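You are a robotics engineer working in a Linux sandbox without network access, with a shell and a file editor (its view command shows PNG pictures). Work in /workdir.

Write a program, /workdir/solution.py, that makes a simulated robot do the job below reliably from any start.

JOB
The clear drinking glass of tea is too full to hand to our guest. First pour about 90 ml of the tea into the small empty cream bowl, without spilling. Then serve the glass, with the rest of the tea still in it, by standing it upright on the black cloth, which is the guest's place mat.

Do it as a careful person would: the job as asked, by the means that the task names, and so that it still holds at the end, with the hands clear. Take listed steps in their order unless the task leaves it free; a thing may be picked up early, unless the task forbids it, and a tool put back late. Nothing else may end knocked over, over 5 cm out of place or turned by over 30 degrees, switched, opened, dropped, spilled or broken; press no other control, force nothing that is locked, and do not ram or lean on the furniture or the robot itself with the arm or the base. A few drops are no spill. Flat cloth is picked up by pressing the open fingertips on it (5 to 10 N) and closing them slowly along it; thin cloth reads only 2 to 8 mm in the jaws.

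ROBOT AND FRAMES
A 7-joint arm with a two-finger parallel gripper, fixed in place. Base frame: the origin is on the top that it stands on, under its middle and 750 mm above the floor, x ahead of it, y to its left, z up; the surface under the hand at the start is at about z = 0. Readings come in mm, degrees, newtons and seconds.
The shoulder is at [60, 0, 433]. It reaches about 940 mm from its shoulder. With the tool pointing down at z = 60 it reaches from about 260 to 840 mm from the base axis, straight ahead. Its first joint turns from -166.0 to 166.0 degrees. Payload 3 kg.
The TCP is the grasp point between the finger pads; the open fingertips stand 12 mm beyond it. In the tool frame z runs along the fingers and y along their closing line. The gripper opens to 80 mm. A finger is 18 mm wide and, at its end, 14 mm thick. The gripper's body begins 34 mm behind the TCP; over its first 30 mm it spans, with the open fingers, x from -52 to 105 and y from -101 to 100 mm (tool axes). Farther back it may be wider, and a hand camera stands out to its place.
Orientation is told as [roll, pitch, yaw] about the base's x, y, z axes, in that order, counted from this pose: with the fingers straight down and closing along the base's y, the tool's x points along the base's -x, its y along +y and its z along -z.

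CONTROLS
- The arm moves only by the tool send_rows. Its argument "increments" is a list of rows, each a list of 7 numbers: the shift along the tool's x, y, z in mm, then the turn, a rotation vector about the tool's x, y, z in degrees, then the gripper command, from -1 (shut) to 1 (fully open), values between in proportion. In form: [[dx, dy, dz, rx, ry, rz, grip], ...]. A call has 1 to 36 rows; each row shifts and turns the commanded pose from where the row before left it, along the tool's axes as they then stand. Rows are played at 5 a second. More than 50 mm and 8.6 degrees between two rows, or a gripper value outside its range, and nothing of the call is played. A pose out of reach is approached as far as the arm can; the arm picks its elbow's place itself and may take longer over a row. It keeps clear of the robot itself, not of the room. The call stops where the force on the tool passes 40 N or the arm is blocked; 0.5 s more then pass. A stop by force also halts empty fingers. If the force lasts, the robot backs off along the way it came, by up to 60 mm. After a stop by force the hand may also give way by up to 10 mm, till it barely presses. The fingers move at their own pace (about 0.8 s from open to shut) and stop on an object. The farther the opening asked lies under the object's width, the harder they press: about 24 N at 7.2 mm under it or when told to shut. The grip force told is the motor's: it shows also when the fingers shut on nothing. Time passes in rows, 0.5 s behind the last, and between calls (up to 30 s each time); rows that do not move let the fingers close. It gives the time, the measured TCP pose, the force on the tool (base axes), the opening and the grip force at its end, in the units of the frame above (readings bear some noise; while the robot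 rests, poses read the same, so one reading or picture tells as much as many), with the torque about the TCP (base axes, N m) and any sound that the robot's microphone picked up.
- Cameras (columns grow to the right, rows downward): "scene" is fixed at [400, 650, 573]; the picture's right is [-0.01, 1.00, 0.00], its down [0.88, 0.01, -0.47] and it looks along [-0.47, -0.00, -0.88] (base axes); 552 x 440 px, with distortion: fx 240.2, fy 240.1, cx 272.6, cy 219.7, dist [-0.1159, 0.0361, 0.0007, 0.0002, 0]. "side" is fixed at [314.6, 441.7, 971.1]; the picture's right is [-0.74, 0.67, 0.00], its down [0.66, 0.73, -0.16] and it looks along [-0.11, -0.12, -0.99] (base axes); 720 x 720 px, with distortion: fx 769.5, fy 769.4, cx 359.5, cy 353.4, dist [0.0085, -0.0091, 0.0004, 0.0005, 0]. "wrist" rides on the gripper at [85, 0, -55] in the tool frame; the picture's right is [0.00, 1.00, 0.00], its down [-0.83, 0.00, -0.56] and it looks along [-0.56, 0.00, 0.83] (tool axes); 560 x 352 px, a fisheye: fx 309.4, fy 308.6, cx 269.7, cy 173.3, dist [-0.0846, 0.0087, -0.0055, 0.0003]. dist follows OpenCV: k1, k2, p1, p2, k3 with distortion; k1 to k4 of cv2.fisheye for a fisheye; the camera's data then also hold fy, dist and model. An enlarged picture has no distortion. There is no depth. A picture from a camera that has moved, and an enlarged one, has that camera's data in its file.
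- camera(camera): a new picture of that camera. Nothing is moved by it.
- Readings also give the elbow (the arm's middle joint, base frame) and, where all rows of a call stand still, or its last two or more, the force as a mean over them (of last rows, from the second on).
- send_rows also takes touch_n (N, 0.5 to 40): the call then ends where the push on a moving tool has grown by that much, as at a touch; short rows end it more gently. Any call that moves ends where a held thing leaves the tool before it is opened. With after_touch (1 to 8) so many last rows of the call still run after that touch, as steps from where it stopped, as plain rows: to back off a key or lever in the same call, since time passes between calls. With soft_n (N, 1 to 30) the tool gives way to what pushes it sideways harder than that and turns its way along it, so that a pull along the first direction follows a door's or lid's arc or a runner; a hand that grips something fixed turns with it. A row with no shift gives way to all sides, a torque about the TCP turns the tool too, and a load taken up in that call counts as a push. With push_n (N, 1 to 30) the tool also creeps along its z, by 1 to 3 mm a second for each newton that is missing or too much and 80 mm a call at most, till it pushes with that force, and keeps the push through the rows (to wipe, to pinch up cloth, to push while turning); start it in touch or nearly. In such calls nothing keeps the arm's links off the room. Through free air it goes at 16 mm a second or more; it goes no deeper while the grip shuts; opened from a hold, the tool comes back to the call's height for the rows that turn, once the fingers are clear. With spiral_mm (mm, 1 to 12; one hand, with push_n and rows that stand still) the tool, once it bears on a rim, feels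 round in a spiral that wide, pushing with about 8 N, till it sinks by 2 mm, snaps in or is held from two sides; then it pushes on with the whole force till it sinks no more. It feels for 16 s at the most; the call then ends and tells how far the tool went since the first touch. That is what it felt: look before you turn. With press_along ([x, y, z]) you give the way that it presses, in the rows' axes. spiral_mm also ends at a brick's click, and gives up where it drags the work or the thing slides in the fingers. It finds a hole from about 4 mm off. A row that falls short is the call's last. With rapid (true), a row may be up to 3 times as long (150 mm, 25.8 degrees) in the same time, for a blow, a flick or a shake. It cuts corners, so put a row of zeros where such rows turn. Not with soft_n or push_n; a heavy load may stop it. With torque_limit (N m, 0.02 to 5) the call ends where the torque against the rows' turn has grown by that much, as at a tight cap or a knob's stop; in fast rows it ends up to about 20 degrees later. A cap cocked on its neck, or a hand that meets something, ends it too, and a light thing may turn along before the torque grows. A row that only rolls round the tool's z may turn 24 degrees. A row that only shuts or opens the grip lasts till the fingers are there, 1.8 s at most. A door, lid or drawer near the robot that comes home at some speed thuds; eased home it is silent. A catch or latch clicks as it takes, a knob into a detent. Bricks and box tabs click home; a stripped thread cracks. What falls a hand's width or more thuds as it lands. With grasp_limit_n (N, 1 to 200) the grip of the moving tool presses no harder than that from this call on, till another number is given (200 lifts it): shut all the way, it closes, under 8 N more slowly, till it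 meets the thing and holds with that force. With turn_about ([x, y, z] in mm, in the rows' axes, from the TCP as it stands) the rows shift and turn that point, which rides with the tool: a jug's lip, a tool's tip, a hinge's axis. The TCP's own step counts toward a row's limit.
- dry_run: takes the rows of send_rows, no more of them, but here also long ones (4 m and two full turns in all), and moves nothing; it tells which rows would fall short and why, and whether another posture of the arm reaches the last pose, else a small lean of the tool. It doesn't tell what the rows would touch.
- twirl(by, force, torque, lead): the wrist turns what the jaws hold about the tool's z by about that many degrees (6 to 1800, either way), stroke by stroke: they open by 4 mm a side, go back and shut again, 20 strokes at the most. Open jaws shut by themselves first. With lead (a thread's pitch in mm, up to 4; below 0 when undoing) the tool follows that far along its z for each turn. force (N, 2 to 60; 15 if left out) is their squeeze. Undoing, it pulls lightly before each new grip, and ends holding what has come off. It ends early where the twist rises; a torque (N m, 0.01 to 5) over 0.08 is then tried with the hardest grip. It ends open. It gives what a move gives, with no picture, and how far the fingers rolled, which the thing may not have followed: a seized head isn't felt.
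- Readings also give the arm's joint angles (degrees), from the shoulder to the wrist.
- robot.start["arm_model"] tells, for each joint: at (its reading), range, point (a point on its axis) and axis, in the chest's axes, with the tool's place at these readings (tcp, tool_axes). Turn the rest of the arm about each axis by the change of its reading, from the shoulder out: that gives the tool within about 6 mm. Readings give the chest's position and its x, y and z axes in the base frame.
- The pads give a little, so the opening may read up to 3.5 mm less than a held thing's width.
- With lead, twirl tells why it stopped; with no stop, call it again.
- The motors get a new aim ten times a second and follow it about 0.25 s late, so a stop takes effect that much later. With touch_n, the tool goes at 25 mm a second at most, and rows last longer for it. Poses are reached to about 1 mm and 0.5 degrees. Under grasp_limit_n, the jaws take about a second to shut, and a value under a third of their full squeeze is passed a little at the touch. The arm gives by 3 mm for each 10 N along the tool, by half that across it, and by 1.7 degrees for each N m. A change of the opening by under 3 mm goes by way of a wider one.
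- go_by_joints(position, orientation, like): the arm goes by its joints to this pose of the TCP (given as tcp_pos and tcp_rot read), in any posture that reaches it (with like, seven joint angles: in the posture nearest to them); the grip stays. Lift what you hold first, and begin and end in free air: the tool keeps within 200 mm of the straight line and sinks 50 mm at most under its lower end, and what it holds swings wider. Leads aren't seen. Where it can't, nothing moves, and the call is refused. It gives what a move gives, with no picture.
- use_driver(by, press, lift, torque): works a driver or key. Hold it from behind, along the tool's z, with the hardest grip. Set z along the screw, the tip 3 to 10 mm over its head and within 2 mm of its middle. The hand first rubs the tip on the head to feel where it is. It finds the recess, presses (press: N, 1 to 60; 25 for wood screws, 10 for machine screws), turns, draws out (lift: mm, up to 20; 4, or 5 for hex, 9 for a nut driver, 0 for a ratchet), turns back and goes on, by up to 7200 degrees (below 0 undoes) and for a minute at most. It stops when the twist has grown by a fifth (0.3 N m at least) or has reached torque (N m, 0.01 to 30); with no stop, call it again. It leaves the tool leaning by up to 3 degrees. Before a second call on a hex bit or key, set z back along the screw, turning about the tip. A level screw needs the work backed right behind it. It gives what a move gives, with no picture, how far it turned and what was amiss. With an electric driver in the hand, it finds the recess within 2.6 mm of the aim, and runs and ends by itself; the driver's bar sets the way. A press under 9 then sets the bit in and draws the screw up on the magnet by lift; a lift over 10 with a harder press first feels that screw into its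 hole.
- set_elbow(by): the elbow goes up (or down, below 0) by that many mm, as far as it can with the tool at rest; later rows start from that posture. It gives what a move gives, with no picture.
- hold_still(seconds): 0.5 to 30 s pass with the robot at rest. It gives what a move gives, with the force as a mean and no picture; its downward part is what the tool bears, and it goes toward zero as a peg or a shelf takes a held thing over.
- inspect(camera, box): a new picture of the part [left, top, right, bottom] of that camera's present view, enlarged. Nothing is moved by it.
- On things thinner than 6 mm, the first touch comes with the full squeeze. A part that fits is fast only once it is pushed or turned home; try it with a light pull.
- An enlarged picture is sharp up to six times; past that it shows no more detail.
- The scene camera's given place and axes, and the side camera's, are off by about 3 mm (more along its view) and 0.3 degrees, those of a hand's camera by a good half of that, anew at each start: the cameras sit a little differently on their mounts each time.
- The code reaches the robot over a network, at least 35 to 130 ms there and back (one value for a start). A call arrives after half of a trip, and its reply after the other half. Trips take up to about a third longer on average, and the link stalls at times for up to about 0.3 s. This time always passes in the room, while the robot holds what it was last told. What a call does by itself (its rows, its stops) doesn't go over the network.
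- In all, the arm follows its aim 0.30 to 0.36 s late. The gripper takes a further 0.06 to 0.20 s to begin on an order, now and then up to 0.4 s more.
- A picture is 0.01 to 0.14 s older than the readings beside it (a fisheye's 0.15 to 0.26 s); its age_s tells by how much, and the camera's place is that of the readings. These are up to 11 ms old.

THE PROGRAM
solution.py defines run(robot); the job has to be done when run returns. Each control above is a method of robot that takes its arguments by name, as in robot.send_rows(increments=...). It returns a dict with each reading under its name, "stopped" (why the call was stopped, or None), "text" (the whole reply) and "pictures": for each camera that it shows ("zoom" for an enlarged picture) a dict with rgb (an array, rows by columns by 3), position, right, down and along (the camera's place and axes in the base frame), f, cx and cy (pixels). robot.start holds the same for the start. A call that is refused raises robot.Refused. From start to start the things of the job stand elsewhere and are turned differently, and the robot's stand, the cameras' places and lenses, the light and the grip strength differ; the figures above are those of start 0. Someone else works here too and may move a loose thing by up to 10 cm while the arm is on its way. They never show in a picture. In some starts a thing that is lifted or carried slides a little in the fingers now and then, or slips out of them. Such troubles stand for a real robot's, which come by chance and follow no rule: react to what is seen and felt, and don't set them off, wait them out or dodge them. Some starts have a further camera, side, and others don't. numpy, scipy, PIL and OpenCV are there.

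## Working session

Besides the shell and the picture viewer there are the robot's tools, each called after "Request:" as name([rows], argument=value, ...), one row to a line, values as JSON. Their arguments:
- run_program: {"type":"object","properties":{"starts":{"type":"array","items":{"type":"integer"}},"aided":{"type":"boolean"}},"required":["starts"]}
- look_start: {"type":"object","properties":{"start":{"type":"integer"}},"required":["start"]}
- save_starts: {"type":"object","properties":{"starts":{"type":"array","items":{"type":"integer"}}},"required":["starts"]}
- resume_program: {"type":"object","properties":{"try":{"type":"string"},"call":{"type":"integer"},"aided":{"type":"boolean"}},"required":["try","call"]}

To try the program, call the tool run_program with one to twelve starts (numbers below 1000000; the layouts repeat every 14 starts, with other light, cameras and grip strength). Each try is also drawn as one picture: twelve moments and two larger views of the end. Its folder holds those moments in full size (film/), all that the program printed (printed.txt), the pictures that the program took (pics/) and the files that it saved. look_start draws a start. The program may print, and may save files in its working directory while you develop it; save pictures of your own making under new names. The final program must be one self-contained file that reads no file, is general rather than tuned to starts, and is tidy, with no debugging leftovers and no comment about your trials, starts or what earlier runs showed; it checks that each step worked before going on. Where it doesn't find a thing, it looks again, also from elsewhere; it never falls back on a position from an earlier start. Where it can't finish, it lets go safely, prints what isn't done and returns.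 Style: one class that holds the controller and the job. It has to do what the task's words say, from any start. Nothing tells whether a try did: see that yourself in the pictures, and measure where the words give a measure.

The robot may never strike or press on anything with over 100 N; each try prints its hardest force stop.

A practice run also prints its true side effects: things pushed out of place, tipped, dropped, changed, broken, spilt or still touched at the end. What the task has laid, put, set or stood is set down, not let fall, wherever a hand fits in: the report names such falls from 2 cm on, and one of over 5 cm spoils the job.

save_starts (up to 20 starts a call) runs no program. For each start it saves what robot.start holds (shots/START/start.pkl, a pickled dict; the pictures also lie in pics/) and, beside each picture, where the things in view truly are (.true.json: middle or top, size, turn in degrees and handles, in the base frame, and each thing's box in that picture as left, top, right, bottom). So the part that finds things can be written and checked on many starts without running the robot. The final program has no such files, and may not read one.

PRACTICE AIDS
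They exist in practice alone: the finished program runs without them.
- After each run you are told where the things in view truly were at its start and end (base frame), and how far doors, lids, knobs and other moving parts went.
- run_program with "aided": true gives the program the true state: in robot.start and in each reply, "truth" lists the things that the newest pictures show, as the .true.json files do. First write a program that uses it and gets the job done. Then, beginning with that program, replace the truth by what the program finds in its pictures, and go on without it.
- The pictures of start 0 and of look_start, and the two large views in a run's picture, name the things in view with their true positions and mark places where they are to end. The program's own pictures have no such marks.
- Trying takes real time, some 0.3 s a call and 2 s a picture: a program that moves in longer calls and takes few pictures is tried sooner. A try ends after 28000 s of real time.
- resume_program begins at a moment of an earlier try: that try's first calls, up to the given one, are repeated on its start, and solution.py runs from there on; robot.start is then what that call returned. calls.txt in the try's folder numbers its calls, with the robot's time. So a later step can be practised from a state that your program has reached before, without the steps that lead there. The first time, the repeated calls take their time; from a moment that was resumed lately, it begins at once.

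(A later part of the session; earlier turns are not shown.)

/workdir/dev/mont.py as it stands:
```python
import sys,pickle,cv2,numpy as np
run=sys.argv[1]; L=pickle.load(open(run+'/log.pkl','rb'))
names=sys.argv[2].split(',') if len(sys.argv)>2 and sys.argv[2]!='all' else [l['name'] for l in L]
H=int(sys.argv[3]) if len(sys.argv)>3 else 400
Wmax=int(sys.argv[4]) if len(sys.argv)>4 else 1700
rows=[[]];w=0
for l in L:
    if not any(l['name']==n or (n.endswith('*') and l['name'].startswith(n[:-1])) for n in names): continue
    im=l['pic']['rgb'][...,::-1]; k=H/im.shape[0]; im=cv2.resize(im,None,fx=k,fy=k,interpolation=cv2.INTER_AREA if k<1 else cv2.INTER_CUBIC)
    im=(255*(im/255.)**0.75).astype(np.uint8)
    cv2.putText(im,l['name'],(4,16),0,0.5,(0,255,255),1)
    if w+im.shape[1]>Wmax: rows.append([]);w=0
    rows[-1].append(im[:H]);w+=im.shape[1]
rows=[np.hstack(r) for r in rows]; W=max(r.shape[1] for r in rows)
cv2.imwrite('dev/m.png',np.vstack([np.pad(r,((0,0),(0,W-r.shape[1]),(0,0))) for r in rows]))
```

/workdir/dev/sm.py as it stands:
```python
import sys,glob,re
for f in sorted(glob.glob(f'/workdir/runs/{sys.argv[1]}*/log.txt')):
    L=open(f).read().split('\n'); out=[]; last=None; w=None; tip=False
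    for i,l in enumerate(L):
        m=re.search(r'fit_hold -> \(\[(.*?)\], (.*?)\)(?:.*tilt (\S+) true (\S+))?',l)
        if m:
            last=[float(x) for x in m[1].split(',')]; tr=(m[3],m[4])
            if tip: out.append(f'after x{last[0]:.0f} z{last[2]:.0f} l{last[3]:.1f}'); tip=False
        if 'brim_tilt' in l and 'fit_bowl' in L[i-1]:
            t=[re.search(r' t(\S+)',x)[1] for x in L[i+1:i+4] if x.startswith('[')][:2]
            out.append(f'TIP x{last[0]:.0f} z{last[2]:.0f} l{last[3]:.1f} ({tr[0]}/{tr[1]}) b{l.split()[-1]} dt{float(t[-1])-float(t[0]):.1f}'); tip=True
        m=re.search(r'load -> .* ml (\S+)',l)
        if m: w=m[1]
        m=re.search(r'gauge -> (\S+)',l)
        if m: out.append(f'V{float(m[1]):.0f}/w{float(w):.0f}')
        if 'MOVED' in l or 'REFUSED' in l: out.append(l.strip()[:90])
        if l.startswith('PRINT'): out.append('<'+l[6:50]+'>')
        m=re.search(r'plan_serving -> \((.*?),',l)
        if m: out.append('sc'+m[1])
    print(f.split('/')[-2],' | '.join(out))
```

Request:
run_program(starts=[140,141,142,143,144,145,146,147,148,149], aided=true)

```text
start 140: the program ran to its end; ended at 452 s after 209 calls; force stops 0; side effects: none; picture: runs/014_start140/film.png
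truly, at the start (base frame, mm): brush water glass middle [302.0, 616.0, 46.0], turned 122.0 degrees; brush bowl middle [354.0, 350.0, 23.0], turned 77.0 degrees; work cloth middle [51.0, 500.0, 1.0]; wide cloud washi tape middle [-229.0, 565.0, 79.0], turned 63.0 degrees; pen case lid middle [-81.0, 500.0, 22.0], turned to -0.0 degrees (shut 0.0, open 115.0); wide garden washi tape middle [-258.0, 542.0, 88.0], turned 25.0 degrees; wash washi tape middle [-250.0, 446.0, 73.0], turned -123.0 degrees; blossom washi tape middle [-270.0, 450.0, 83.0], turned 53.0 degrees; narrow dotted washi tape middle [-241.0, 454.0, 63.0], turned 76.0 degrees; wide moss washi tape middle [-239.0, 525.0, 59.0], turned 40.0 degrees; pen case middle [-81.0, 500.0, 7.0], turned 45.0 degrees; wide leaf washi tape middle [-246.0, 481.0, 57.0], turned 55.0 degrees; glitter washi tape middle [-262.0, 431.0, 69.0], turned -23.0 degrees; narrow plain washi tape middle [-244.0, 498.0, 48.0], turned 2.0 degrees; wide heart washi tape middle [-279.0, 538.0, 72.0], turned 42.0 degrees; eraser middle [-148.0, 543.0, 7.0], turned 63.0 degrees
truly, at the end (base frame, mm): brush water glass middle [57.0, 538.0, 47.0], turned 171.0 degrees; brush bowl middle [354.0, 350.0, 23.0], turned 77.0 degrees; work cloth middle [51.0, 500.0, 1.0]; pen case lid middle [-81.0, 500.0, 22.0], turned to -0.0 degrees (shut 0.0, open 115.0); pen case middle [-81.0, 500.0, 7.0], turned 45.0 degrees; eraser middle [-148.0, 543.0, 7.0], turned 63.0 degrees; rosy sticker pack middle [-196.0, 353.0, 39.0], turned 0.0 degrees; mini glue bottle middle [-173.0, 503.0, 11.0], turned -21.0 degrees; landscape sticker pack middle [-203.0, 351.0, 38.0], turned 0.0 degrees; pebble sticker pack middle [-198.0, 335.0, 33.0], turned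 0.0 degrees; memo flag pack middle [-189.0, 435.0, 1.0], turned -26.0 degrees; memo block middle [-188.0, 483.0, 3.0], turned -29.0 degrees; mini memo pad middle [-166.0, 559.0, 6.0], turned 63.0 degrees; bunny sticker book middle [-215.0, 357.0, 29.0], turned 0.0 degrees; narrow dotted washi tape middle [-241.0, 454.0, 63.0], turned 76.0 degrees; vine sticker pack middle [-224.0, 370.0, 35.0], turned 0.0 degrees
truly, parts that move: pen case lid turns from 0 (shut) to 115 (open) degrees: -0 at the start, -0 to -0 on the way, -0 at the end; resin lamp switch slides from 0 (shut) to 12 (open) mm: 0 at the start, 0 to 0 on the way, 0 at the end; resin lamp drawer slides from 0 (shut) to 105 (open) mm: 0 at the start, 0 to 0 on the way, 0 at the end
Setback: the glass has slid too far in the fingers.
Setback: the bowl is no longer where it was seen.
Setback: the glass has slid too far in the fingers.
Done: about 82 ml are in the bowl, and the glass stands on the cloth.

start 141: the program ran to its end; ended at 775 s after 423 calls; force stops 0; side effects: none; picture: runs/014_start141/film.png
truly, at the start (base frame, mm): brush water glass middle [313.0, 746.0, 46.0], turned 131.0 degrees; brush bowl middle [210.0, 363.0, 23.0], turned -134.0 degrees; work cloth middle [51.0, 500.0, 1.0]; wash washi tape middle [-250.0, 446.0, 73.0], turned -123.0 degrees; blossom washi tape middle [-270.0, 450.0, 83.0], turned 53.0 degrees; rosy sticker pack middle [-196.0, 353.0, 39.0], turned 0.0 degrees; narrow dotted washi tape middle [-241.0, 454.0, 63.0], turned 76.0 degrees; glitter washi tape middle [-261.0, 431.0, 69.0], turned -23.0 degrees; landscape sticker pack middle [-203.0, 351.0, 38.0], turned 0.0 degrees; pebble sticker pack middle [-198.0, 335.0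, 33.0], turned 0.0 degrees; vine sticker pack middle [-224.0, 370.0, 35.0], turned 0.0 degrees; pen case lid middle [-81.0, 500.0, 22.0], turned to -0.0 degrees (shut 0.0, open 115.0); bunny sticker book middle [-215.0, 357.0, 29.0], turned 0.0 degrees; wide leaf washi tape middle [-246.0, 481.0, 57.0], turned 55.0 degrees; dot sticker pack middle [-238.0, 371.0, 37.0], turned 0.0 degrees; wide garden washi tape middle [-258.0, 542.0, 88.0], turned 25.0 degrees
truly, at the end (base frame, mm): brush water glass middle [307.0, 737.0, 46.0], turned 142.0 degrees; brush bowl middle [210.0, 363.0, 23.0], turned -134.0 degrees; work cloth middle [51.0, 500.0, 1.0]; sponge middle [188.0, 873.0, 16.0]; rubber stamp middle [283.0, 962.0, 39.0], turned 45.0 degrees; letter sheet middle [485.0, 880.0, 0.0]; resin lamp switch middle [-4.0, 858.0, 77.0], slid to 0.0 (shut 0.0, open 12.0); filled resin mould middle [113.0, 947.0, 6.0], turned 45.0 degrees; ink pad middle [343.0, 1036.0, 8.0], turned 45.0 degrees; resin lamp drawer middle [-1.0, 864.0, 19.0], slid to 0.0 (shut 0.0, open 105.0); resin curing lamp middle [-21.0, 884.0, 36.0], turned 45.0 degrees
truly, parts that move: pen case lid turns from 0 (shut) to 115 (open) degrees: -0 at the start, -0 to -0 on the way, -0 at the end; resin lamp switch slides from 0 (shut) to 12 (open) mm: 0 at the start, 0 to 0 on the way, 0 at the end; resin lamp drawer slides from 0 (shut) to 105 (open) mm: 0 at the start, 0 to 0 on the way, 0 at the end
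Setback: the bowl is no longer where it was seen.
Setback: the bowl is no longer where it was seen.
Setback: the bowl is no longer where it was seen.
Setback: the bowl is no longer where it was seen.
Setback: the bowl is no longer where it was seen.
Setback: the bowl is no longer where it was seen.
Not done: -0 of 90 ml are poured, and the glass is not served.

start 142: the program ran to its end; ended at 127 s after 63 calls; force stops 0; side effects: none; picture: runs/014_start142/film.png
truly, at the start (base frame, mm): brush water glass middle [388.0, 670.0, 46.0], turned 156.0 degrees; brush bowl middle [363.0, 409.0, 23.0], turned 81.0 degrees; work cloth middle [122.0, 499.0, 1.0]
truly, at the end (base frame, mm): brush water glass middle [180.0, 519.0, 47.0], turned 169.0 degrees; brush bowl middle [363.0, 409.0, 23.0], turned 81.0 degrees; work cloth middle [122.0, 499.0, 1.0]; pen case lid middle [-11.0, 500.0, 22.0], turned to -0.0 degrees (shut 0.0, open 115.0); pen case middle [-11.0, 500.0, 7.0], turned 45.0 degrees; rosy sticker pack middle [-125.0, 353.0, 39.0], turned 0.0 degrees; landscape sticker pack middle [-133.0, 351.0, 38.0], turned 0.0 degrees; pebble sticker pack middle [-127.0, 335.0, 33.0], turned 0.0 degrees; narrow dotted washi tape middle [-170.0, 454.0, 63.0], turned 76.0 degrees; eraser middle [-77.0, 543.0, 7.0], turned 63.0 degrees; bunny sticker book middle [-144.0, 357.0, 29.0], turned 0.0 degrees; mini glue bottle middle [-102.0, 503.0, 11.0], turned -21.0 degrees; wash washi tape middle [-180.0, 446.0, 73.0], turned -123.0 degrees; memo flag pack middle [-118.0, 435.0, 1.0], turned -26.0 degrees; vine sticker pack middle [-154.0, 370.0, 35.0], turned 0.0 degrees; memo block middle [-117.0, 483.0, 3.0], turned -29.0 degrees
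truly, parts that move: pen case lid turns from 0 (shut) to 115 (open) degrees: -0 at the start, -0 to -0 on the way, -0 at the end; resin lamp switch slides from 0 (shut) to 12 (open) mm: 0 at the start, 0 to 0 on the way, 0 at the end; resin lamp drawer slides from 0 (shut) to 105 (open) mm: 0 at the start, 0 to 0 on the way, 0 at the end
Done: about 88 ml are in the bowl, and the glass stands on the cloth.

start 143: the program ran to its end; ended at 409 s after 220 calls; force stops 0; side effects: none; picture: runs/014_start143/film.png
truly, at the start (base frame, mm): brush water glass middle [335.0, 701.0, 46.0], turned 37.0 degrees; brush bowl middle [378.0, 470.0, 23.0], turned 110.0 degrees; work cloth middle [51.0, 500.0, 1.0]; pen case lid middle [-81.0, 500.0, 22.0], turned to -0.0 degrees (shut 0.0, open 115.0); pen case middle [-81.0, 500.0, 7.0], turned 45.0 degrees; rosy sticker pack middle [-196.0, 353.0, 39.0], turned 0.0 degrees; landscape sticker pack middle [-203.0, 351.0, 38.0], turned 0.0 degrees; pebble sticker pack middle [-198.0, 335.0, 33.0], turned 0.0 degrees; eraser middle [-148.0, 543.0, 7.0], turned 63.0 degrees
truly, at the end (base frame, mm): brush water glass middle [100.0, 540.0, 47.0], turned 66.0 degrees; brush bowl middle [378.0, 470.0, 23.0], turned 110.0 degrees; work cloth middle [51.0, 500.0, 1.0]; pen case lid middle [-81.0, 500.0, 22.0], turned to -0.0 degrees (shut 0.0, open 115.0); pen case middle [-81.0, 500.0, 7.0], turned 45.0 degrees; landscape sticker pack middle [-203.0, 351.0, 38.0], turned 0.0 degrees; pebble sticker pack middle [-198.0, 335.0, 33.0], turned 0.0 degrees; eraser middle [-148.0, 543.0, 7.0], turned 63.0 degrees; mini glue bottle middle [-173.0, 503.0, 11.0], turned -21.0 degrees; memo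 flag pack middle [-189.0, 435.0, 1.0], turned -26.0 degrees; bunny sticker book middle [-215.0, 357.0, 29.0], turned 0.0 degrees; memo block middle [-188.0, 483.0, 3.0], turned -29.0 degrees; bear sticker book middle [-215.0, 336.0, 27.0], turned 0.0 degrees; glitter washi tape middle [-261.0, 431.0, 69.0], turned -23.0 degrees; wide leaf washi tape middle [-246.0, 481.0, 57.0], turned 55.0 degrees; mini memo pad middle [-166.0, 559.0, 6.0], turned 63.0 degrees
truly, parts that move: pen case lid turns from 0 (shut) to 115 (open) degrees: -0 at the start, -0 to -0 on the way, -0 at the end; resin lamp switch slides from 0 (shut) to 12 (open) mm: 0 at the start, 0 to 0 on the way, 0 at the end; resin lamp drawer slides from 0 (shut) to 105 (open) mm: 0 at the start, 0 to 0 on the way, 0 at the end
Setback: the bowl is no longer where it was seen.
Setback: the bowl is no longer where it was seen.
Setback: the glass has slid too far in the fingers.
Done: about 95 ml are in the bowl, and the glass stands on the cloth.

start 144: the program ran to its end; ended at 114 s after 53 calls; force stops 0; side effects: none; picture: runs/014_start144/film.png
truly, at the start (base frame, mm): brush water glass middle [288.0, 715.0, 46.0], turned -140.0 degrees; brush bowl middle [256.0, 400.0, 23.0], turned 143.0 degrees; work cloth middle [51.0, 500.0, 1.0]
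truly, at the end (base frame, mm): brush water glass middle [119.0, 522.0, 47.0], turned -129.0 degrees; brush bowl middle [256.0, 400.0, 23.0], turned 143.0 degrees; work cloth middle [51.0, 499.0, 1.0]; pen case lid middle [-81.0, 500.0, 22.0], turned to -0.0 degrees (shut 0.0, open 115.0); pen case middle [-81.0, 500.0, 7.0], turned 45.0 degrees; rosy sticker pack middle [-196.0, 353.0, 39.0], turned 0.0 degrees; landscape sticker pack middle [-203.0, 351.0, 38.0], turned 0.0 degrees; pebble sticker pack middle [-198.0, 335.0, 33.0], turned 0.0 degrees; eraser middle [-148.0, 543.0, 7.0], turned 63.0 degrees; narrow dotted washi tape middle [-241.0, 454.0, 63.0], turned 76.0 degrees; mini glue bottle middle [-173.0, 503.0, 11.0], turned -21.0 degrees; bunny sticker book middle [-215.0, 357.0, 29.0], turned 0.0 degrees; wash washi tape middle [-250.0, 446.0, 73.0], turned -123.0 degrees; memo flag pack middle [-189.0, 435.0, 1.0], turned -26.0 degrees; vine sticker pack middle [-224.0, 370.0, 35.0], turned 0.0 degrees; bear sticker book middle [-215.0, 336.0, 27.0], turned 0.0 degrees
truly, parts that move: pen case lid turns from 0 (shut) to 115 (open) degrees: -0 at the start, -0 to -0 on the way, -0 at the end; resin lamp drawer slides from 0 (shut) to 105 (open) mm: 0 at the start, 0 to 0 on the way, 0 at the end; resin lamp switch slides from 0 (shut) to 12 (open) mm: 0 at the start, 0 to 0 on the way, 0 at the end
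Done: about 78 ml are in the bowl, and the glass stands on the cloth.

start 145: the program ran to its end; ended at 638 s after 348 calls; force stops 0; side effects: none; picture: runs/014_start145/film.png
truly, at the start (base frame, mm): brush water glass middle [349.0, 765.0, 46.0], turned -83.0 degrees; brush bowl middle [335.0, 433.0, 23.0], turned -29.0 degrees; work cloth middle [86.0, 535.0, 1.0]; pen case lid middle [-46.0, 535.0, 22.0], turned to -0.0 degrees (shut 0.0, open 115.0); pen case middle [-46.0, 535.0, 7.0], turned 45.0 degrees; rosy sticker pack middle [-161.0, 388.0, 39.0], turned 0.0 degrees
truly, at the end (base frame, mm): brush water glass middle [139.0, 560.0, 47.0], turned -68.0 degrees; brush bowl middle [335.0, 433.0, 23.0], turned -29.0 degrees; work cloth middle [86.0, 535.0, 1.0]; pen case lid middle [-46.0, 535.0, 22.0], turned to -0.0 degrees (shut 0.0, open 115.0); pen case middle [-46.0, 535.0, 7.0], turned 45.0 degrees; rosy sticker pack middle [-161.0, 388.0, 39.0], turned 0.0 degrees; landscape sticker pack middle [-168.0, 386.0, 38.0], turned 0.0 degrees; pebble sticker pack middle [-162.0, 370.0, 33.0], turned 0.0 degrees; eraser middle [-113.0, 579.0, 7.0], turned 63.0 degrees; bunny sticker book middle [-179.0, 392.0, 29.0], turned 0.0 degrees; narrow dotted washi tape middle [-205.0, 490.0, 63.0], turned 76.0 degrees; mini glue bottle middle [-138.0, 538.0, 11.0], turned -21.0 degrees; memo flag pack middle [-154.0, 471.0, 1.0], turned -26.0 degrees; wash washi tape middle [-215.0, 481.0, 73.0], turned -123.0 degrees; vine sticker pack middle [-189.0, 406.0, 35.0], turned 0.0 degrees; bear sticker book middle [-179.0, 371.0, 27.0], turned 0.0 degrees
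truly, parts that move: pen case lid turns from 0 (shut) to 115 (open) degrees: -0 at the start, -0 to -0 on the way, -0 at the end; resin lamp switch slides from 0 (shut) to 12 (open) mm: 0 at the start, 0 to 0 on the way, 0 at the end; resin lamp drawer slides from 0 (shut) to 105 (open) mm: 0 at the start, 0 to 0 on the way, 0 at the end
Setback: the bowl is no longer where it was seen.
Setback: the bowl is no longer where it was seen.
Setback: the bowl is no longer where it was seen.
Setback: the bowl is no longer where it was seen.
Done: about 96 ml are in the bowl, and the glass stands on the cloth.

start 146: the program ran to its end; ended at 787 s after 418 calls; force stops 0; side effects: none; picture: runs/014_start146/film.png
truly, at the start (base frame, mm): brush water glass middle [339.0, 773.0, 46.0], turned 161.0 degrees; brush bowl middle [300.0, 393.0, 23.0], turned 129.0 degrees; work cloth middle [51.0, 500.0, 1.0]; pen case lid middle [-81.0, 500.0, 22.0], turned to -0.0 degrees (shut 0.0, open 115.0)
truly, at the end (base frame, mm): brush water glass middle [345.0, 765.0, 46.0], turned 157.0 degrees; brush bowl middle [300.0, 393.0, 23.0], turned 129.0 degrees; work cloth middle [51.0, 500.0, 1.0]; letter sheet middle [485.0, 880.0, 0.0]; sponge middle [188.0, 873.0, 16.0]; rubber stamp middle [283.0, 962.0, 39.0], turned 45.0 degrees; ink pad middle [343.0, 1036.0, 8.0], turned 45.0 degrees; filled resin mould middle [113.0, 947.0, 6.0], turned 45.0 degrees; resin lamp switch middle [-4.0, 858.0, 77.0], slid to 0.0 (shut 0.0, open 12.0)
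truly, parts that move: pen case lid turns from 0 (shut) to 115 (open) degrees: -0 at the start, -0 to -0 on the way, -0 at the end; resin lamp switch slides from 0 (shut) to 12 (open) mm: 0 at the start, 0 to 0 on the way, 0 at the end; resin lamp drawer slides from 0 (shut) to 105 (open) mm: 0 at the start, 0 to 0 on the way, 0 at the end
Setback: the bowl is no longer where it was seen.
Setback: the bowl is no longer where it was seen.
Setback: the bowl is no longer where it was seen.
Setback: the bowl is no longer where it was seen.
Setback: the bowl is no longer where it was seen.
Setback: the bowl is no longer where it was seen.
Not done: 0 of 90 ml are poured, and the glass is not served.

start 147: the program ran to its end; ended at 528 s after 273 calls; force stops 0; side effects: none; picture: runs/014_start147/film.png
truly, at the start (base frame, mm): brush water glass middle [306.0, 675.0, 46.0], turned 47.0 degrees; brush bowl middle [306.0, 399.0, 23.0], turned -139.0 degrees; work cloth middle [86.0, 535.0, 1.0]; wash washi tape middle [-215.0, 481.0, 73.0], turned -123.0 degrees; rosy sticker pack middle [-161.0, 388.0, 39.0], turned 0.0 degrees; pen case lid middle [-46.0, 535.0, 22.0], turned to -0.0 degrees (shut 0.0, open 115.0); narrow dotted washi tape middle [-205.0, 490.0, 63.0], turned 76.0 degrees; blossom washi tape middle [-234.0, 485.0, 83.0], turned 53.0 degrees; landscape sticker pack middle [-168.0, 386.0, 38.0], turned 0.0 degrees; glitter washi tape middle [-226.0, 466.0, 69.0], turned -23.0 degrees; pebble sticker pack middle [-162.0, 370.0, 33.0], turned 0.0 degrees; vine sticker pack middle [-189.0, 406.0, 35.0], turned 0.0 degrees; bunny sticker book middle [-179.0, 392.0, 29.0], turned 0.0 degrees; wide leaf washi tape middle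 [-211.0, 517.0, 57.0], turned 55.0 degrees; pen case middle [-46.0, 535.0, 7.0], turned 45.0 degrees; dot sticker pack middle [-202.0, 406.0, 37.0], turned 0.0 degrees
truly, at the end (base frame, mm): brush water glass middle [139.0, 558.0, 47.0], turned 61.0 degrees; brush bowl middle [306.0, 399.0, 23.0], turned -139.0 degrees; work cloth middle [86.0, 535.0, 1.0]; pen case lid middle [-46.0, 535.0, 22.0], turned to -0.0 degrees (shut 0.0, open 115.0); pen case middle [-46.0, 535.0, 7.0], turned 45.0 degrees; rosy sticker pack middle [-161.0, 388.0, 39.0], turned 0.0 degrees; landscape sticker pack middle [-168.0, 386.0, 38.0], turned 0.0 degrees; pebble sticker pack middle [-162.0, 370.0, 33.0], turned 0.0 degrees; bunny sticker book middle [-179.0, 392.0, 29.0], turned 0.0 degrees; narrow dotted washi tape middle [-205.0, 490.0, 63.0], turned 76.0 degrees; eraser middle [-113.0, 579.0, 7.0], turned 63.0 degrees; memo flag pack middle [-154.0, 471.0, 1.0], turned -26.0 degrees; mini glue bottle middle [-138.0, 538.0, 11.0], turned -21.0 degrees; vine sticker pack middle [-189.0, 406.0, 35.0], turned 0.0 degrees; wash washi tape middle [-215.0, 481.0, 73.0], turned -123.0 degrees; memo block middle [-153.0, 518.0, 3.0], turned -29.0 degrees
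truly, parts that move: pen case lid turns from 0 (shut) to 115 (open) degrees: -0 at the start, -0 to -0 on the way, -0 at the end; resin lamp switch slides from 0 (shut) to 12 (open) mm: 0 at the start, 0 to 0 on the way, 0 at the end; resin lamp drawer slides from 0 (shut) to 105 (open) mm: 0 at the start, 0 to 0 on the way, 0 at the end
Setback: the bowl is no longer where it was seen.
Setback: the bowl is no longer where it was seen.
Setback: the bowl is no longer where it was seen.
Done: about 85 ml are in the bowl, and the glass stands on the cloth.

start 148: the program ran to its end; ended at 261 s after 127 calls; force stops 0; side effects: none; picture: runs/014_start148/film.png
truly, at the start (base frame, mm): brush water glass middle [291.0, 701.0, 46.0], turned -80.0 degrees; brush bowl middle [397.0, 379.0, 23.0], turned -112.0 degrees; work cloth middle [51.0, 500.0, 1.0]
truly, at the end (base frame, mm): brush water glass middle [62.0, 500.0, 47.0], turned -15.0 degrees; brush bowl middle [397.0, 379.0, 23.0], turned -112.0 degrees; work cloth middle [51.0, 500.0, 1.0]; pen case lid middle [-81.0, 500.0, 22.0], turned to -0.0 degrees (shut 0.0, open 115.0); pen case middle [-81.0, 500.0, 7.0], turned 45.0 degrees; eraser middle [-148.0, 543.0, 7.0], turned 63.0 degrees; rosy sticker pack middle [-196.0, 353.0, 39.0], turned 0.0 degrees; landscape sticker pack middle [-203.0, 351.0, 38.0], turned 0.0 degrees; pebble sticker pack middle [-198.0, 335.0, 33.0], turned 0.0 degrees; mini glue bottle middle [-173.0, 503.0, 11.0], turned -21.0 degrees; memo flag pack middle [-189.0, 435.0, 1.0], turned -26.0 degrees; mini memo pad middle [-166.0, 559.0, 6.0], turned 63.0 degrees; memo block middle [-188.0, 483.0, 3.0], turned -29.0 degrees; bunny sticker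 book middle [-215.0, 357.0, 29.0], turned 0.0 degrees
truly, parts that move: pen case lid turns from 0 (shut) to 115 (open) degrees: -0 at the start, -0 to -0 on the way, -0 at the end; resin lamp switch slides from 0 (shut) to 12 (open) mm: 0 at the start, 0 to 0 on the way, 0 at the end; resin lamp drawer slides from 0 (shut) to 105 (open) mm: 0 at the start, 0 to 0 on the way, 0 at the end
Setback: the hand was stopped in row 11: the held thing left the tool; the commanded pose is now the measured one.
Setback: the glass has slid too far in the fingers.
Done: about 75 ml are in the bowl, and the glass stands on the cloth.

start 149: the program ran to its end; ended at 715 s after 348 calls; force stops 0; side effects: none; picture: runs/014_start149/film.png
truly, at the start (base frame, mm): brush water glass middle [229.0, 765.0, 46.0], turned -95.0 degrees; brush bowl middle [395.0, 416.0, 23.0], turned -163.0 degrees; work cloth middle [51.0, 500.0, 1.0]
truly, at the end (base frame, mm): brush water glass middle [225.0, 766.0, 46.0], turned -92.0 degrees; brush bowl middle [395.0, 416.0, 23.0], turned -163.0 degrees; work cloth middle [51.0, 500.0, 1.0]; sponge middle [188.0, 873.0, 16.0]; resin lamp switch middle [-4.0, 858.0, 77.0], slid to 0.0 (shut 0.0, open 12.0); rubber stamp middle [283.0, 962.0, 39.0], turned 45.0 degrees; filled resin mould middle [113.0, 947.0, 6.0], turned 45.0 degrees; resin lamp drawer middle [-1.0, 864.0, 19.0], slid to 0.0 (shut 0.0, open 105.0); resin curing lamp middle [-21.0, 884.0, 36.0], turned 45.0 degrees; letter sheet middle [485.0, 880.0, 0.0]; ink pad middle [343.0, 1036.0, 8.0], turned 45.0 degrees; pen case lid middle [-81.0, 500.0, 22.0], turned to -0.0 degrees (shut 0.0, open 115.0)
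truly, parts that move: resin lamp switch slides from 0 (shut) to 12 (open) mm: 0 at the start, 0 to 0 on the way, 0 at the end; resin lamp drawer slides from 0 (shut) to 105 (open) mm: 0 at the start, 0 to 0 on the way, 0 at the end; pen case lid turns from 0 (shut) to 115 (open) degrees: -0 at the start, -0 to -0 on the way, -0 at the end
Setback: the bowl is no longer where it was seen.
Setback: the fingers met something before they were round the glass.
Setback: the bowl is no longer where it was seen.
Setback: the bowl is no longer where it was seen.
Setback: the glass has slid too far in the fingers.
Setback: the bowl is no longer where it was seen.
Not done: 36 of 90 ml are poured, and the glass is not served.
```

```bash
cd /workdir && python dev/sm.py 014
```

```text
014_start140 V189/w186 | TIP x32 z8 l-0.2 (28.4/28) b57.68 dt3.4 | after x31 z-0 l-18.6 | V171/w164 | <Setback: the glass has slid too far in the f> | V162/w168 | <Setback: the bowl is no longer where it was > | <Setback: the glass has slid too far in the f> | V161/w168 | TIP x29 z10 l0.1 (28.1/28) b57.68 dt3.4 | after x29 z9 l-1.2 | V107/w110 | sc0.55 | <Done: about 82 ml are in the bowl, and the g>
014_start141 V190/w201 | <Setback: the bowl is no longer where it was > | V189/w195 | <Setback: the bowl is no longer where it was > | V189/w189 | <Setback: the bowl is no longer where it was > | V190/w191 | <Setback: the bowl is no longer where it was > | V191/w191 | <Setback: the bowl is no longer where it was > | V190/w188 | <Setback: the bowl is no longer where it was > | <Not done: -0 of 90 ml are poured, and the gl>
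014_start142 V190/w189 | TIP x33 z8 l-0.3 (28.7/29) b57.55 dt3.4 | after x33 z7 l-1.0 | V101/w103 | sc4.31 | <Done: about 88 ml are in the bowl, and the g>
014_start143 V191/w180 | <Setback: the bowl is no longer where it was > | V190/w192 | <Setback: the bowl is no longer where it was > | <Setback: the glass has slid too far in the f> | V191/w176 | TIP x33 z7 l-3.5 (27.8/28) b57.32 dt3.4 | after x33 z7 l-3.1 | V96/w96 | sc4.51 | <Done: about 95 ml are in the bowl, and the g>
014_start144 V191/w184 | TIP x32 z6 l-0.5 (27.9/28) b57.25 dt3.3 | after x32 z6 l-5.0 | V113/w102 | sc4.32 | <Done: about 78 ml are in the bowl, and the g>
014_start145 V190/w194 | <Setback: the bowl is no longer where it was > | V185/w202 | <Setback: the bowl is no longer where it was > | V190/w190 | <Setback: the bowl is no longer where it was > | V186/w179 | <Setback: the bowl is no longer where it was > | V190/w188 | TIP x32 z7 l-0.6 (28.3/29) b57.41 dt3.3 | after x33 z7 l0.5 | V94/w96 | sc1.20 | <Done: about 96 ml are in the bowl, and the g>
014_start146 V189/w190 | <Setback: the bowl is no longer where it was > | V189/w188 | <Setback: the bowl is no longer where it was > | V189/w191 | <Setback: the bowl is no longer where it was > | V189/w194 | <Setback: the bowl is no longer where it was > | V189/w190 | <Setback: the bowl is no longer where it was > | V189/w186 | <Setback: the bowl is no longer where it was > | <Not done: 0 of 90 ml are poured, and the gla>
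014_start147 V189/w192 | <Setback: the bowl is no longer where it was > | V190/w191 | <Setback: the bowl is no longer where it was > | V190/w194 | <Setback: the bowl is no longer where it was > | V190/w191 | TIP x33 z8 l-0.0 (29.0/29) b57.56 dt3.3 | after x34 z7 l-1.4 | V105/w113 | sc1.18 | MOVED wide night washi tape [-202.0, 599.0, 45.0] [-198.0, 546.0, 22.0] | MOVED wide night washi tape [-198.0, 546.0, 22.0] [-202.0, 599.0, 45.0] | MOVED wide night washi tape [-202.0, 599.0, 45.0] [-198.0, 546.0, 22.0] | MOVED wide night washi tape [-198.0, 546.0, 22.0] [-202.0, 599.0, 45.0] | MOVED wide night washi tape [-202.0, 599.0, 45.0] [-198.0, 546.0, 22.0] | MOVED wide night washi tape [-198.0, 546.0, 22.0] [-202.0, 599.0, 45.0] | MOVED wide night washi tape [-202.0, 599.0, 45.0] [-198.0, 546.0, 22.0] | MOVED wide night washi tape [-198.0, 546.0, 22.0] [-202.0, 599.0, 45.0] | MOVED wide night washi tape [-202.0, 599.0, 45.0] [-198.0, 546.0, 22.0] | MOVED wide night washi tape [-198.0, 546.0, 22.0] [-202.0, 599.0, 45.0] | MOVED wide night washi tape [-202.0, 599.0, 45.0] [-198.0, 546.0, 22.0] | MOVED wide night washi tape [-198.0, 546.0, 22.0] [-202.0, 599.0, 45.0] | MOVED wide night washi tape [-202.0, 599.0, 45.0] [-198.0, 546.0, 22.0] | <Done: about 85 ml are in the bowl, and the g>
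014_start148 <Setback: the hand was stopped in row 11: the> | V185/w196 | TIP x33 z10 l-7.0 (28.3/28) b58.45 dt3.3 | after x32 z8 l-13.0 | V111/w103 | <Setback: the glass has slid too far in the f> | V110/w110 | sc0.39 | <Done: about 75 ml are in the bowl, and the g>
014_start149 V189/w198 | <Setback: the bowl is no longer where it was > | <Setback: the fingers met something before th> | V190/w190 | <Setback: the bowl is no longer where it was > | V189/w190 | <Setback: the bowl is no longer where it was > | V190/w186 | TIP x33 z6 l0.3 (28.2/28) b57.69 dt3.4 | after x32 z2 l-11.4 | V159/w148 | <Setback: the glass has slid too far in the f> | V153/w157 | <Setback: the bowl is no longer where it was > | <Not done: 36 of 90 ml are poured, and the gl>
```

```bash
cd /workdir/runs && for d in 013_* 014_*; do echo "$d $(grep -B3 -A4 'send_13 ' $d/log.txt | grep 'send_13 \|send_[23] ' | sed 's/.*\] \(send_[0-9]*\).* w \(.*\)/\1 \2/' | tr '\n' ';')"; done; grep 'fit_hold\|fit_bowl\|send' 014_start140/log.txt | sed -n '7,32p' | cut -c1-140
```

```text
013_start104 send_3 76.8 26.8 ;send_13 76.9 26.9 ;send_2 76.9 27.0 ;send_13 76.9 26.9 ;send_2 76.9 26.7 ;send_13 77.0 26.2 ;
013_start111 send_3 75.3 33.9 ;send_13 74.8 33.0 ;
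013_start13 send_2 77.0 29.2 ;send_13 77.0 29.3 ;
013_start2 send_3 75.6 22.7 ;send_13 75.5 22.8 ;
014_start140 send_2 76.6 21.1 ;send_13 76.6 21.2 ;send_2 75.8 21.5 ;send_13 75.8 21.2 ;
014_start141 
014_start142 send_2 76.6 43.9 ;send_13 76.5 43.4 ;
014_start143 send_13 76.0 36.9 ;send_2 76.0 36.7 ;send_13 76.0 36.9 ;send_13 76.2 37.3 ;send_2 76.2 36.4 ;send_13 75.6 34.0 ;send_13 75.2 36.4 ;send_2 75.2 36.9 ;send_13 75.2 36.9 ;
014_start144 send_2 76.7 27.2 ;send_13 76.6 27.0 ;
014_start145 send_2 75.5 27.9 ;send_13 75.4 27.6 ;
014_start146 
014_start147 send_2 75.2 25.2 ;send_13 75.2 24.6 ;
014_start148 send_2 75.3 32.4 ;send_13 75.3 32.2 ;
014_start149 send_2 76.6 27.2 ;send_13 76.6 26.6 ;
[22 139s] send_1 t41.8  [300.6, 608.6, 58.6] q [34, 68, 26, 109, 147, 72, -17] F [0.13, 0.09, 0.2] w 76.6 20.8 
    #23 fit_hold -> ([32.6, 0.4, 7.6, -0.3], 0.85)  err [0.6, 0.4, 0.2] tilt 0.3 true 0
[24 153s] send_11 t46.4  [300.1, 607.8, 130.6] q [31, 56, 30, 118, 151, 69, -16] F [1.3, -0.3, -4.2] w 76.6 20.5 
    #25 fit_hold -> ([32.3, 0.2, 7.8, -0.7], 0.76)  err [0.2, -0.3, 0.9] tilt 0.5 true 0
[27 205s] send_20 t64.1  [332.4, 234.3, 140.8] q [6, 21, 13, 160, 120, 57, -2] F [-0.3, 0.7, -3.8] w 76.6 21.0 
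    #28 fit_hold -> ([32.3, 0.2, 7.9, -0.4], 0.94)  err [0.3, -0.3, 0.4] tilt 28.2 true 28
    #28 fit_bowl -> ([353.6, 350.4], 0.99)  err [-0.4, 0.4]
[29 242s] send_7 t68.1  [340.3, 279.2, 117.2] q [10, 28, 16, 153, 127, 56, -5] F [-0.6, 0.2, -4.7] w 76.6 20.8 
    #30 fit_hold -> ([32.5, 0.4, 8.0, -0.2], 0.85)  err [-0.0, -0.2, 0.6] tilt 28.4 true 28
    #30 fit_bowl -> ([354.9, 350.4], 0.77)  err [0.9, 0.4]
[31 264s] send_2 t71.2  [341.8, 279.1, 117.3] q [10, 28, 16, 153, 127, 56, -5] F [0.4, 0.0, -5.6] w 76.6 21.1 
[32 335s] send_13 t74.6  [342.0, 278.8, 116.8] q [11, 28, 15, 153, 127, 56, -5] F [0.3, 0.3, -4.5] w 76.6 21.2 
[33 344s] send_4 t76.2  [333.6, 234.3, 138.8] q [7, 21, 12, 159, 120, 58, -2] F [-0.3, 0.5, -5.3] w 76.6 20.6 
[34 355s] send_9 t78.8  [352.3, 341.2, 131.7] q [6, 44, 17, 145, 120, 83, -12] F [-0.2, 0.2, -4.1] w 76.6 21.0 
    #35 fit_hold -> ([30.7, 0.3, -0.3, -18.6], 0.68)  err [-0.0, 1.0, -0.1] tilt 18.0 true 15
[37 407s] send_2 t92.3  [352.3, 341.3, 135.0] q [6, 44, 17, 145, 120, 83, -12] F [-0.6, -0.4, -3.9] w 76.6 21.0 
[38 420s] send_14 t96.0  [299.5, 606.6, 133.8] q [33, 49, 31, 116, 161, 44, -16] F [0.2, -0.8, -5.4] w 76.2 20.5 
    #39 fit_hold -> ([30.8, 0.2, 1.0, -16.1], 0.68)  err [0.2, 0.4, 0.2] tilt 2.5 true 4
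[40 441s] send_10 t100.9  [299.7, 606.4, 82.5] q [34, 57, 29, 112, 157, 50, -17] F [0.0, 0.2, -4.4] w 76.2 19.7 
    #41 fit_hold -> ([30.6, 0.7, 1.9, -16.2], 0.68)  err [0.8, 1.3, 0.3] tilt 0.4 true 2
[42 463s] send_20 t106.0 stopped in row 14: the force on the tool changed by as much  [300.9, 605.3, 62.9] q [35, 60, 28, 110, 156, 51, -18]
[43 469s] send_1 t107.7  [299.6, 605.4, 63.4] q [35, 60, 28, 110, 156, 51, -17] F [-0.6, -1.9, 0.2] w 79.9 0.1 
[44 474s] send_2 t108.9  [298.6, 599.7, 63.2] q [34, 60, 28, 111, 156, 52, -17] F [0.1, 0.0, 0.0] w 79.9 0.0 
[45 481s] send_9 t111.5  [289.7, 557.1, 63.4] q [31, 57, 28, 120, 155, 56, -18] F [0.4, 0.0, -0.3] w 79.9 0.0 
[46 487s] send_10 t114.3  [290.5, 556.2, 260.7] q [26, 24, 39, 128, 164, 30, -5] F [0.8, 0.6, 0.1] w 79.9 0.0 
    #51 fit_bowl -> ([485.6, 283.2], 0.21)  err [131.6, -66.8]
```

```bash
cd /workdir && python dev/mont.py runs/014_start146 '28__wrist,30__wrist,23__wrist' 352 && cp dev/m.png dev/m0.png && python dev/mont.py runs/014_start140 '28__wrist,30__wrist,35__wrist' 352 && python -c "
import cv2,numpy as np
a,b=cv2.imread('dev/m0.png'),cv2.imread('dev/m.png'); w=max(a.shape[1],b.shape[1])
cv2.imwrite('dev/m.png',np.vstack([np.pad(x,((0,0),(0,w-x.shape[1]),(0,0))) for x in(a,b)]))"
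```

```text
(no output)
```

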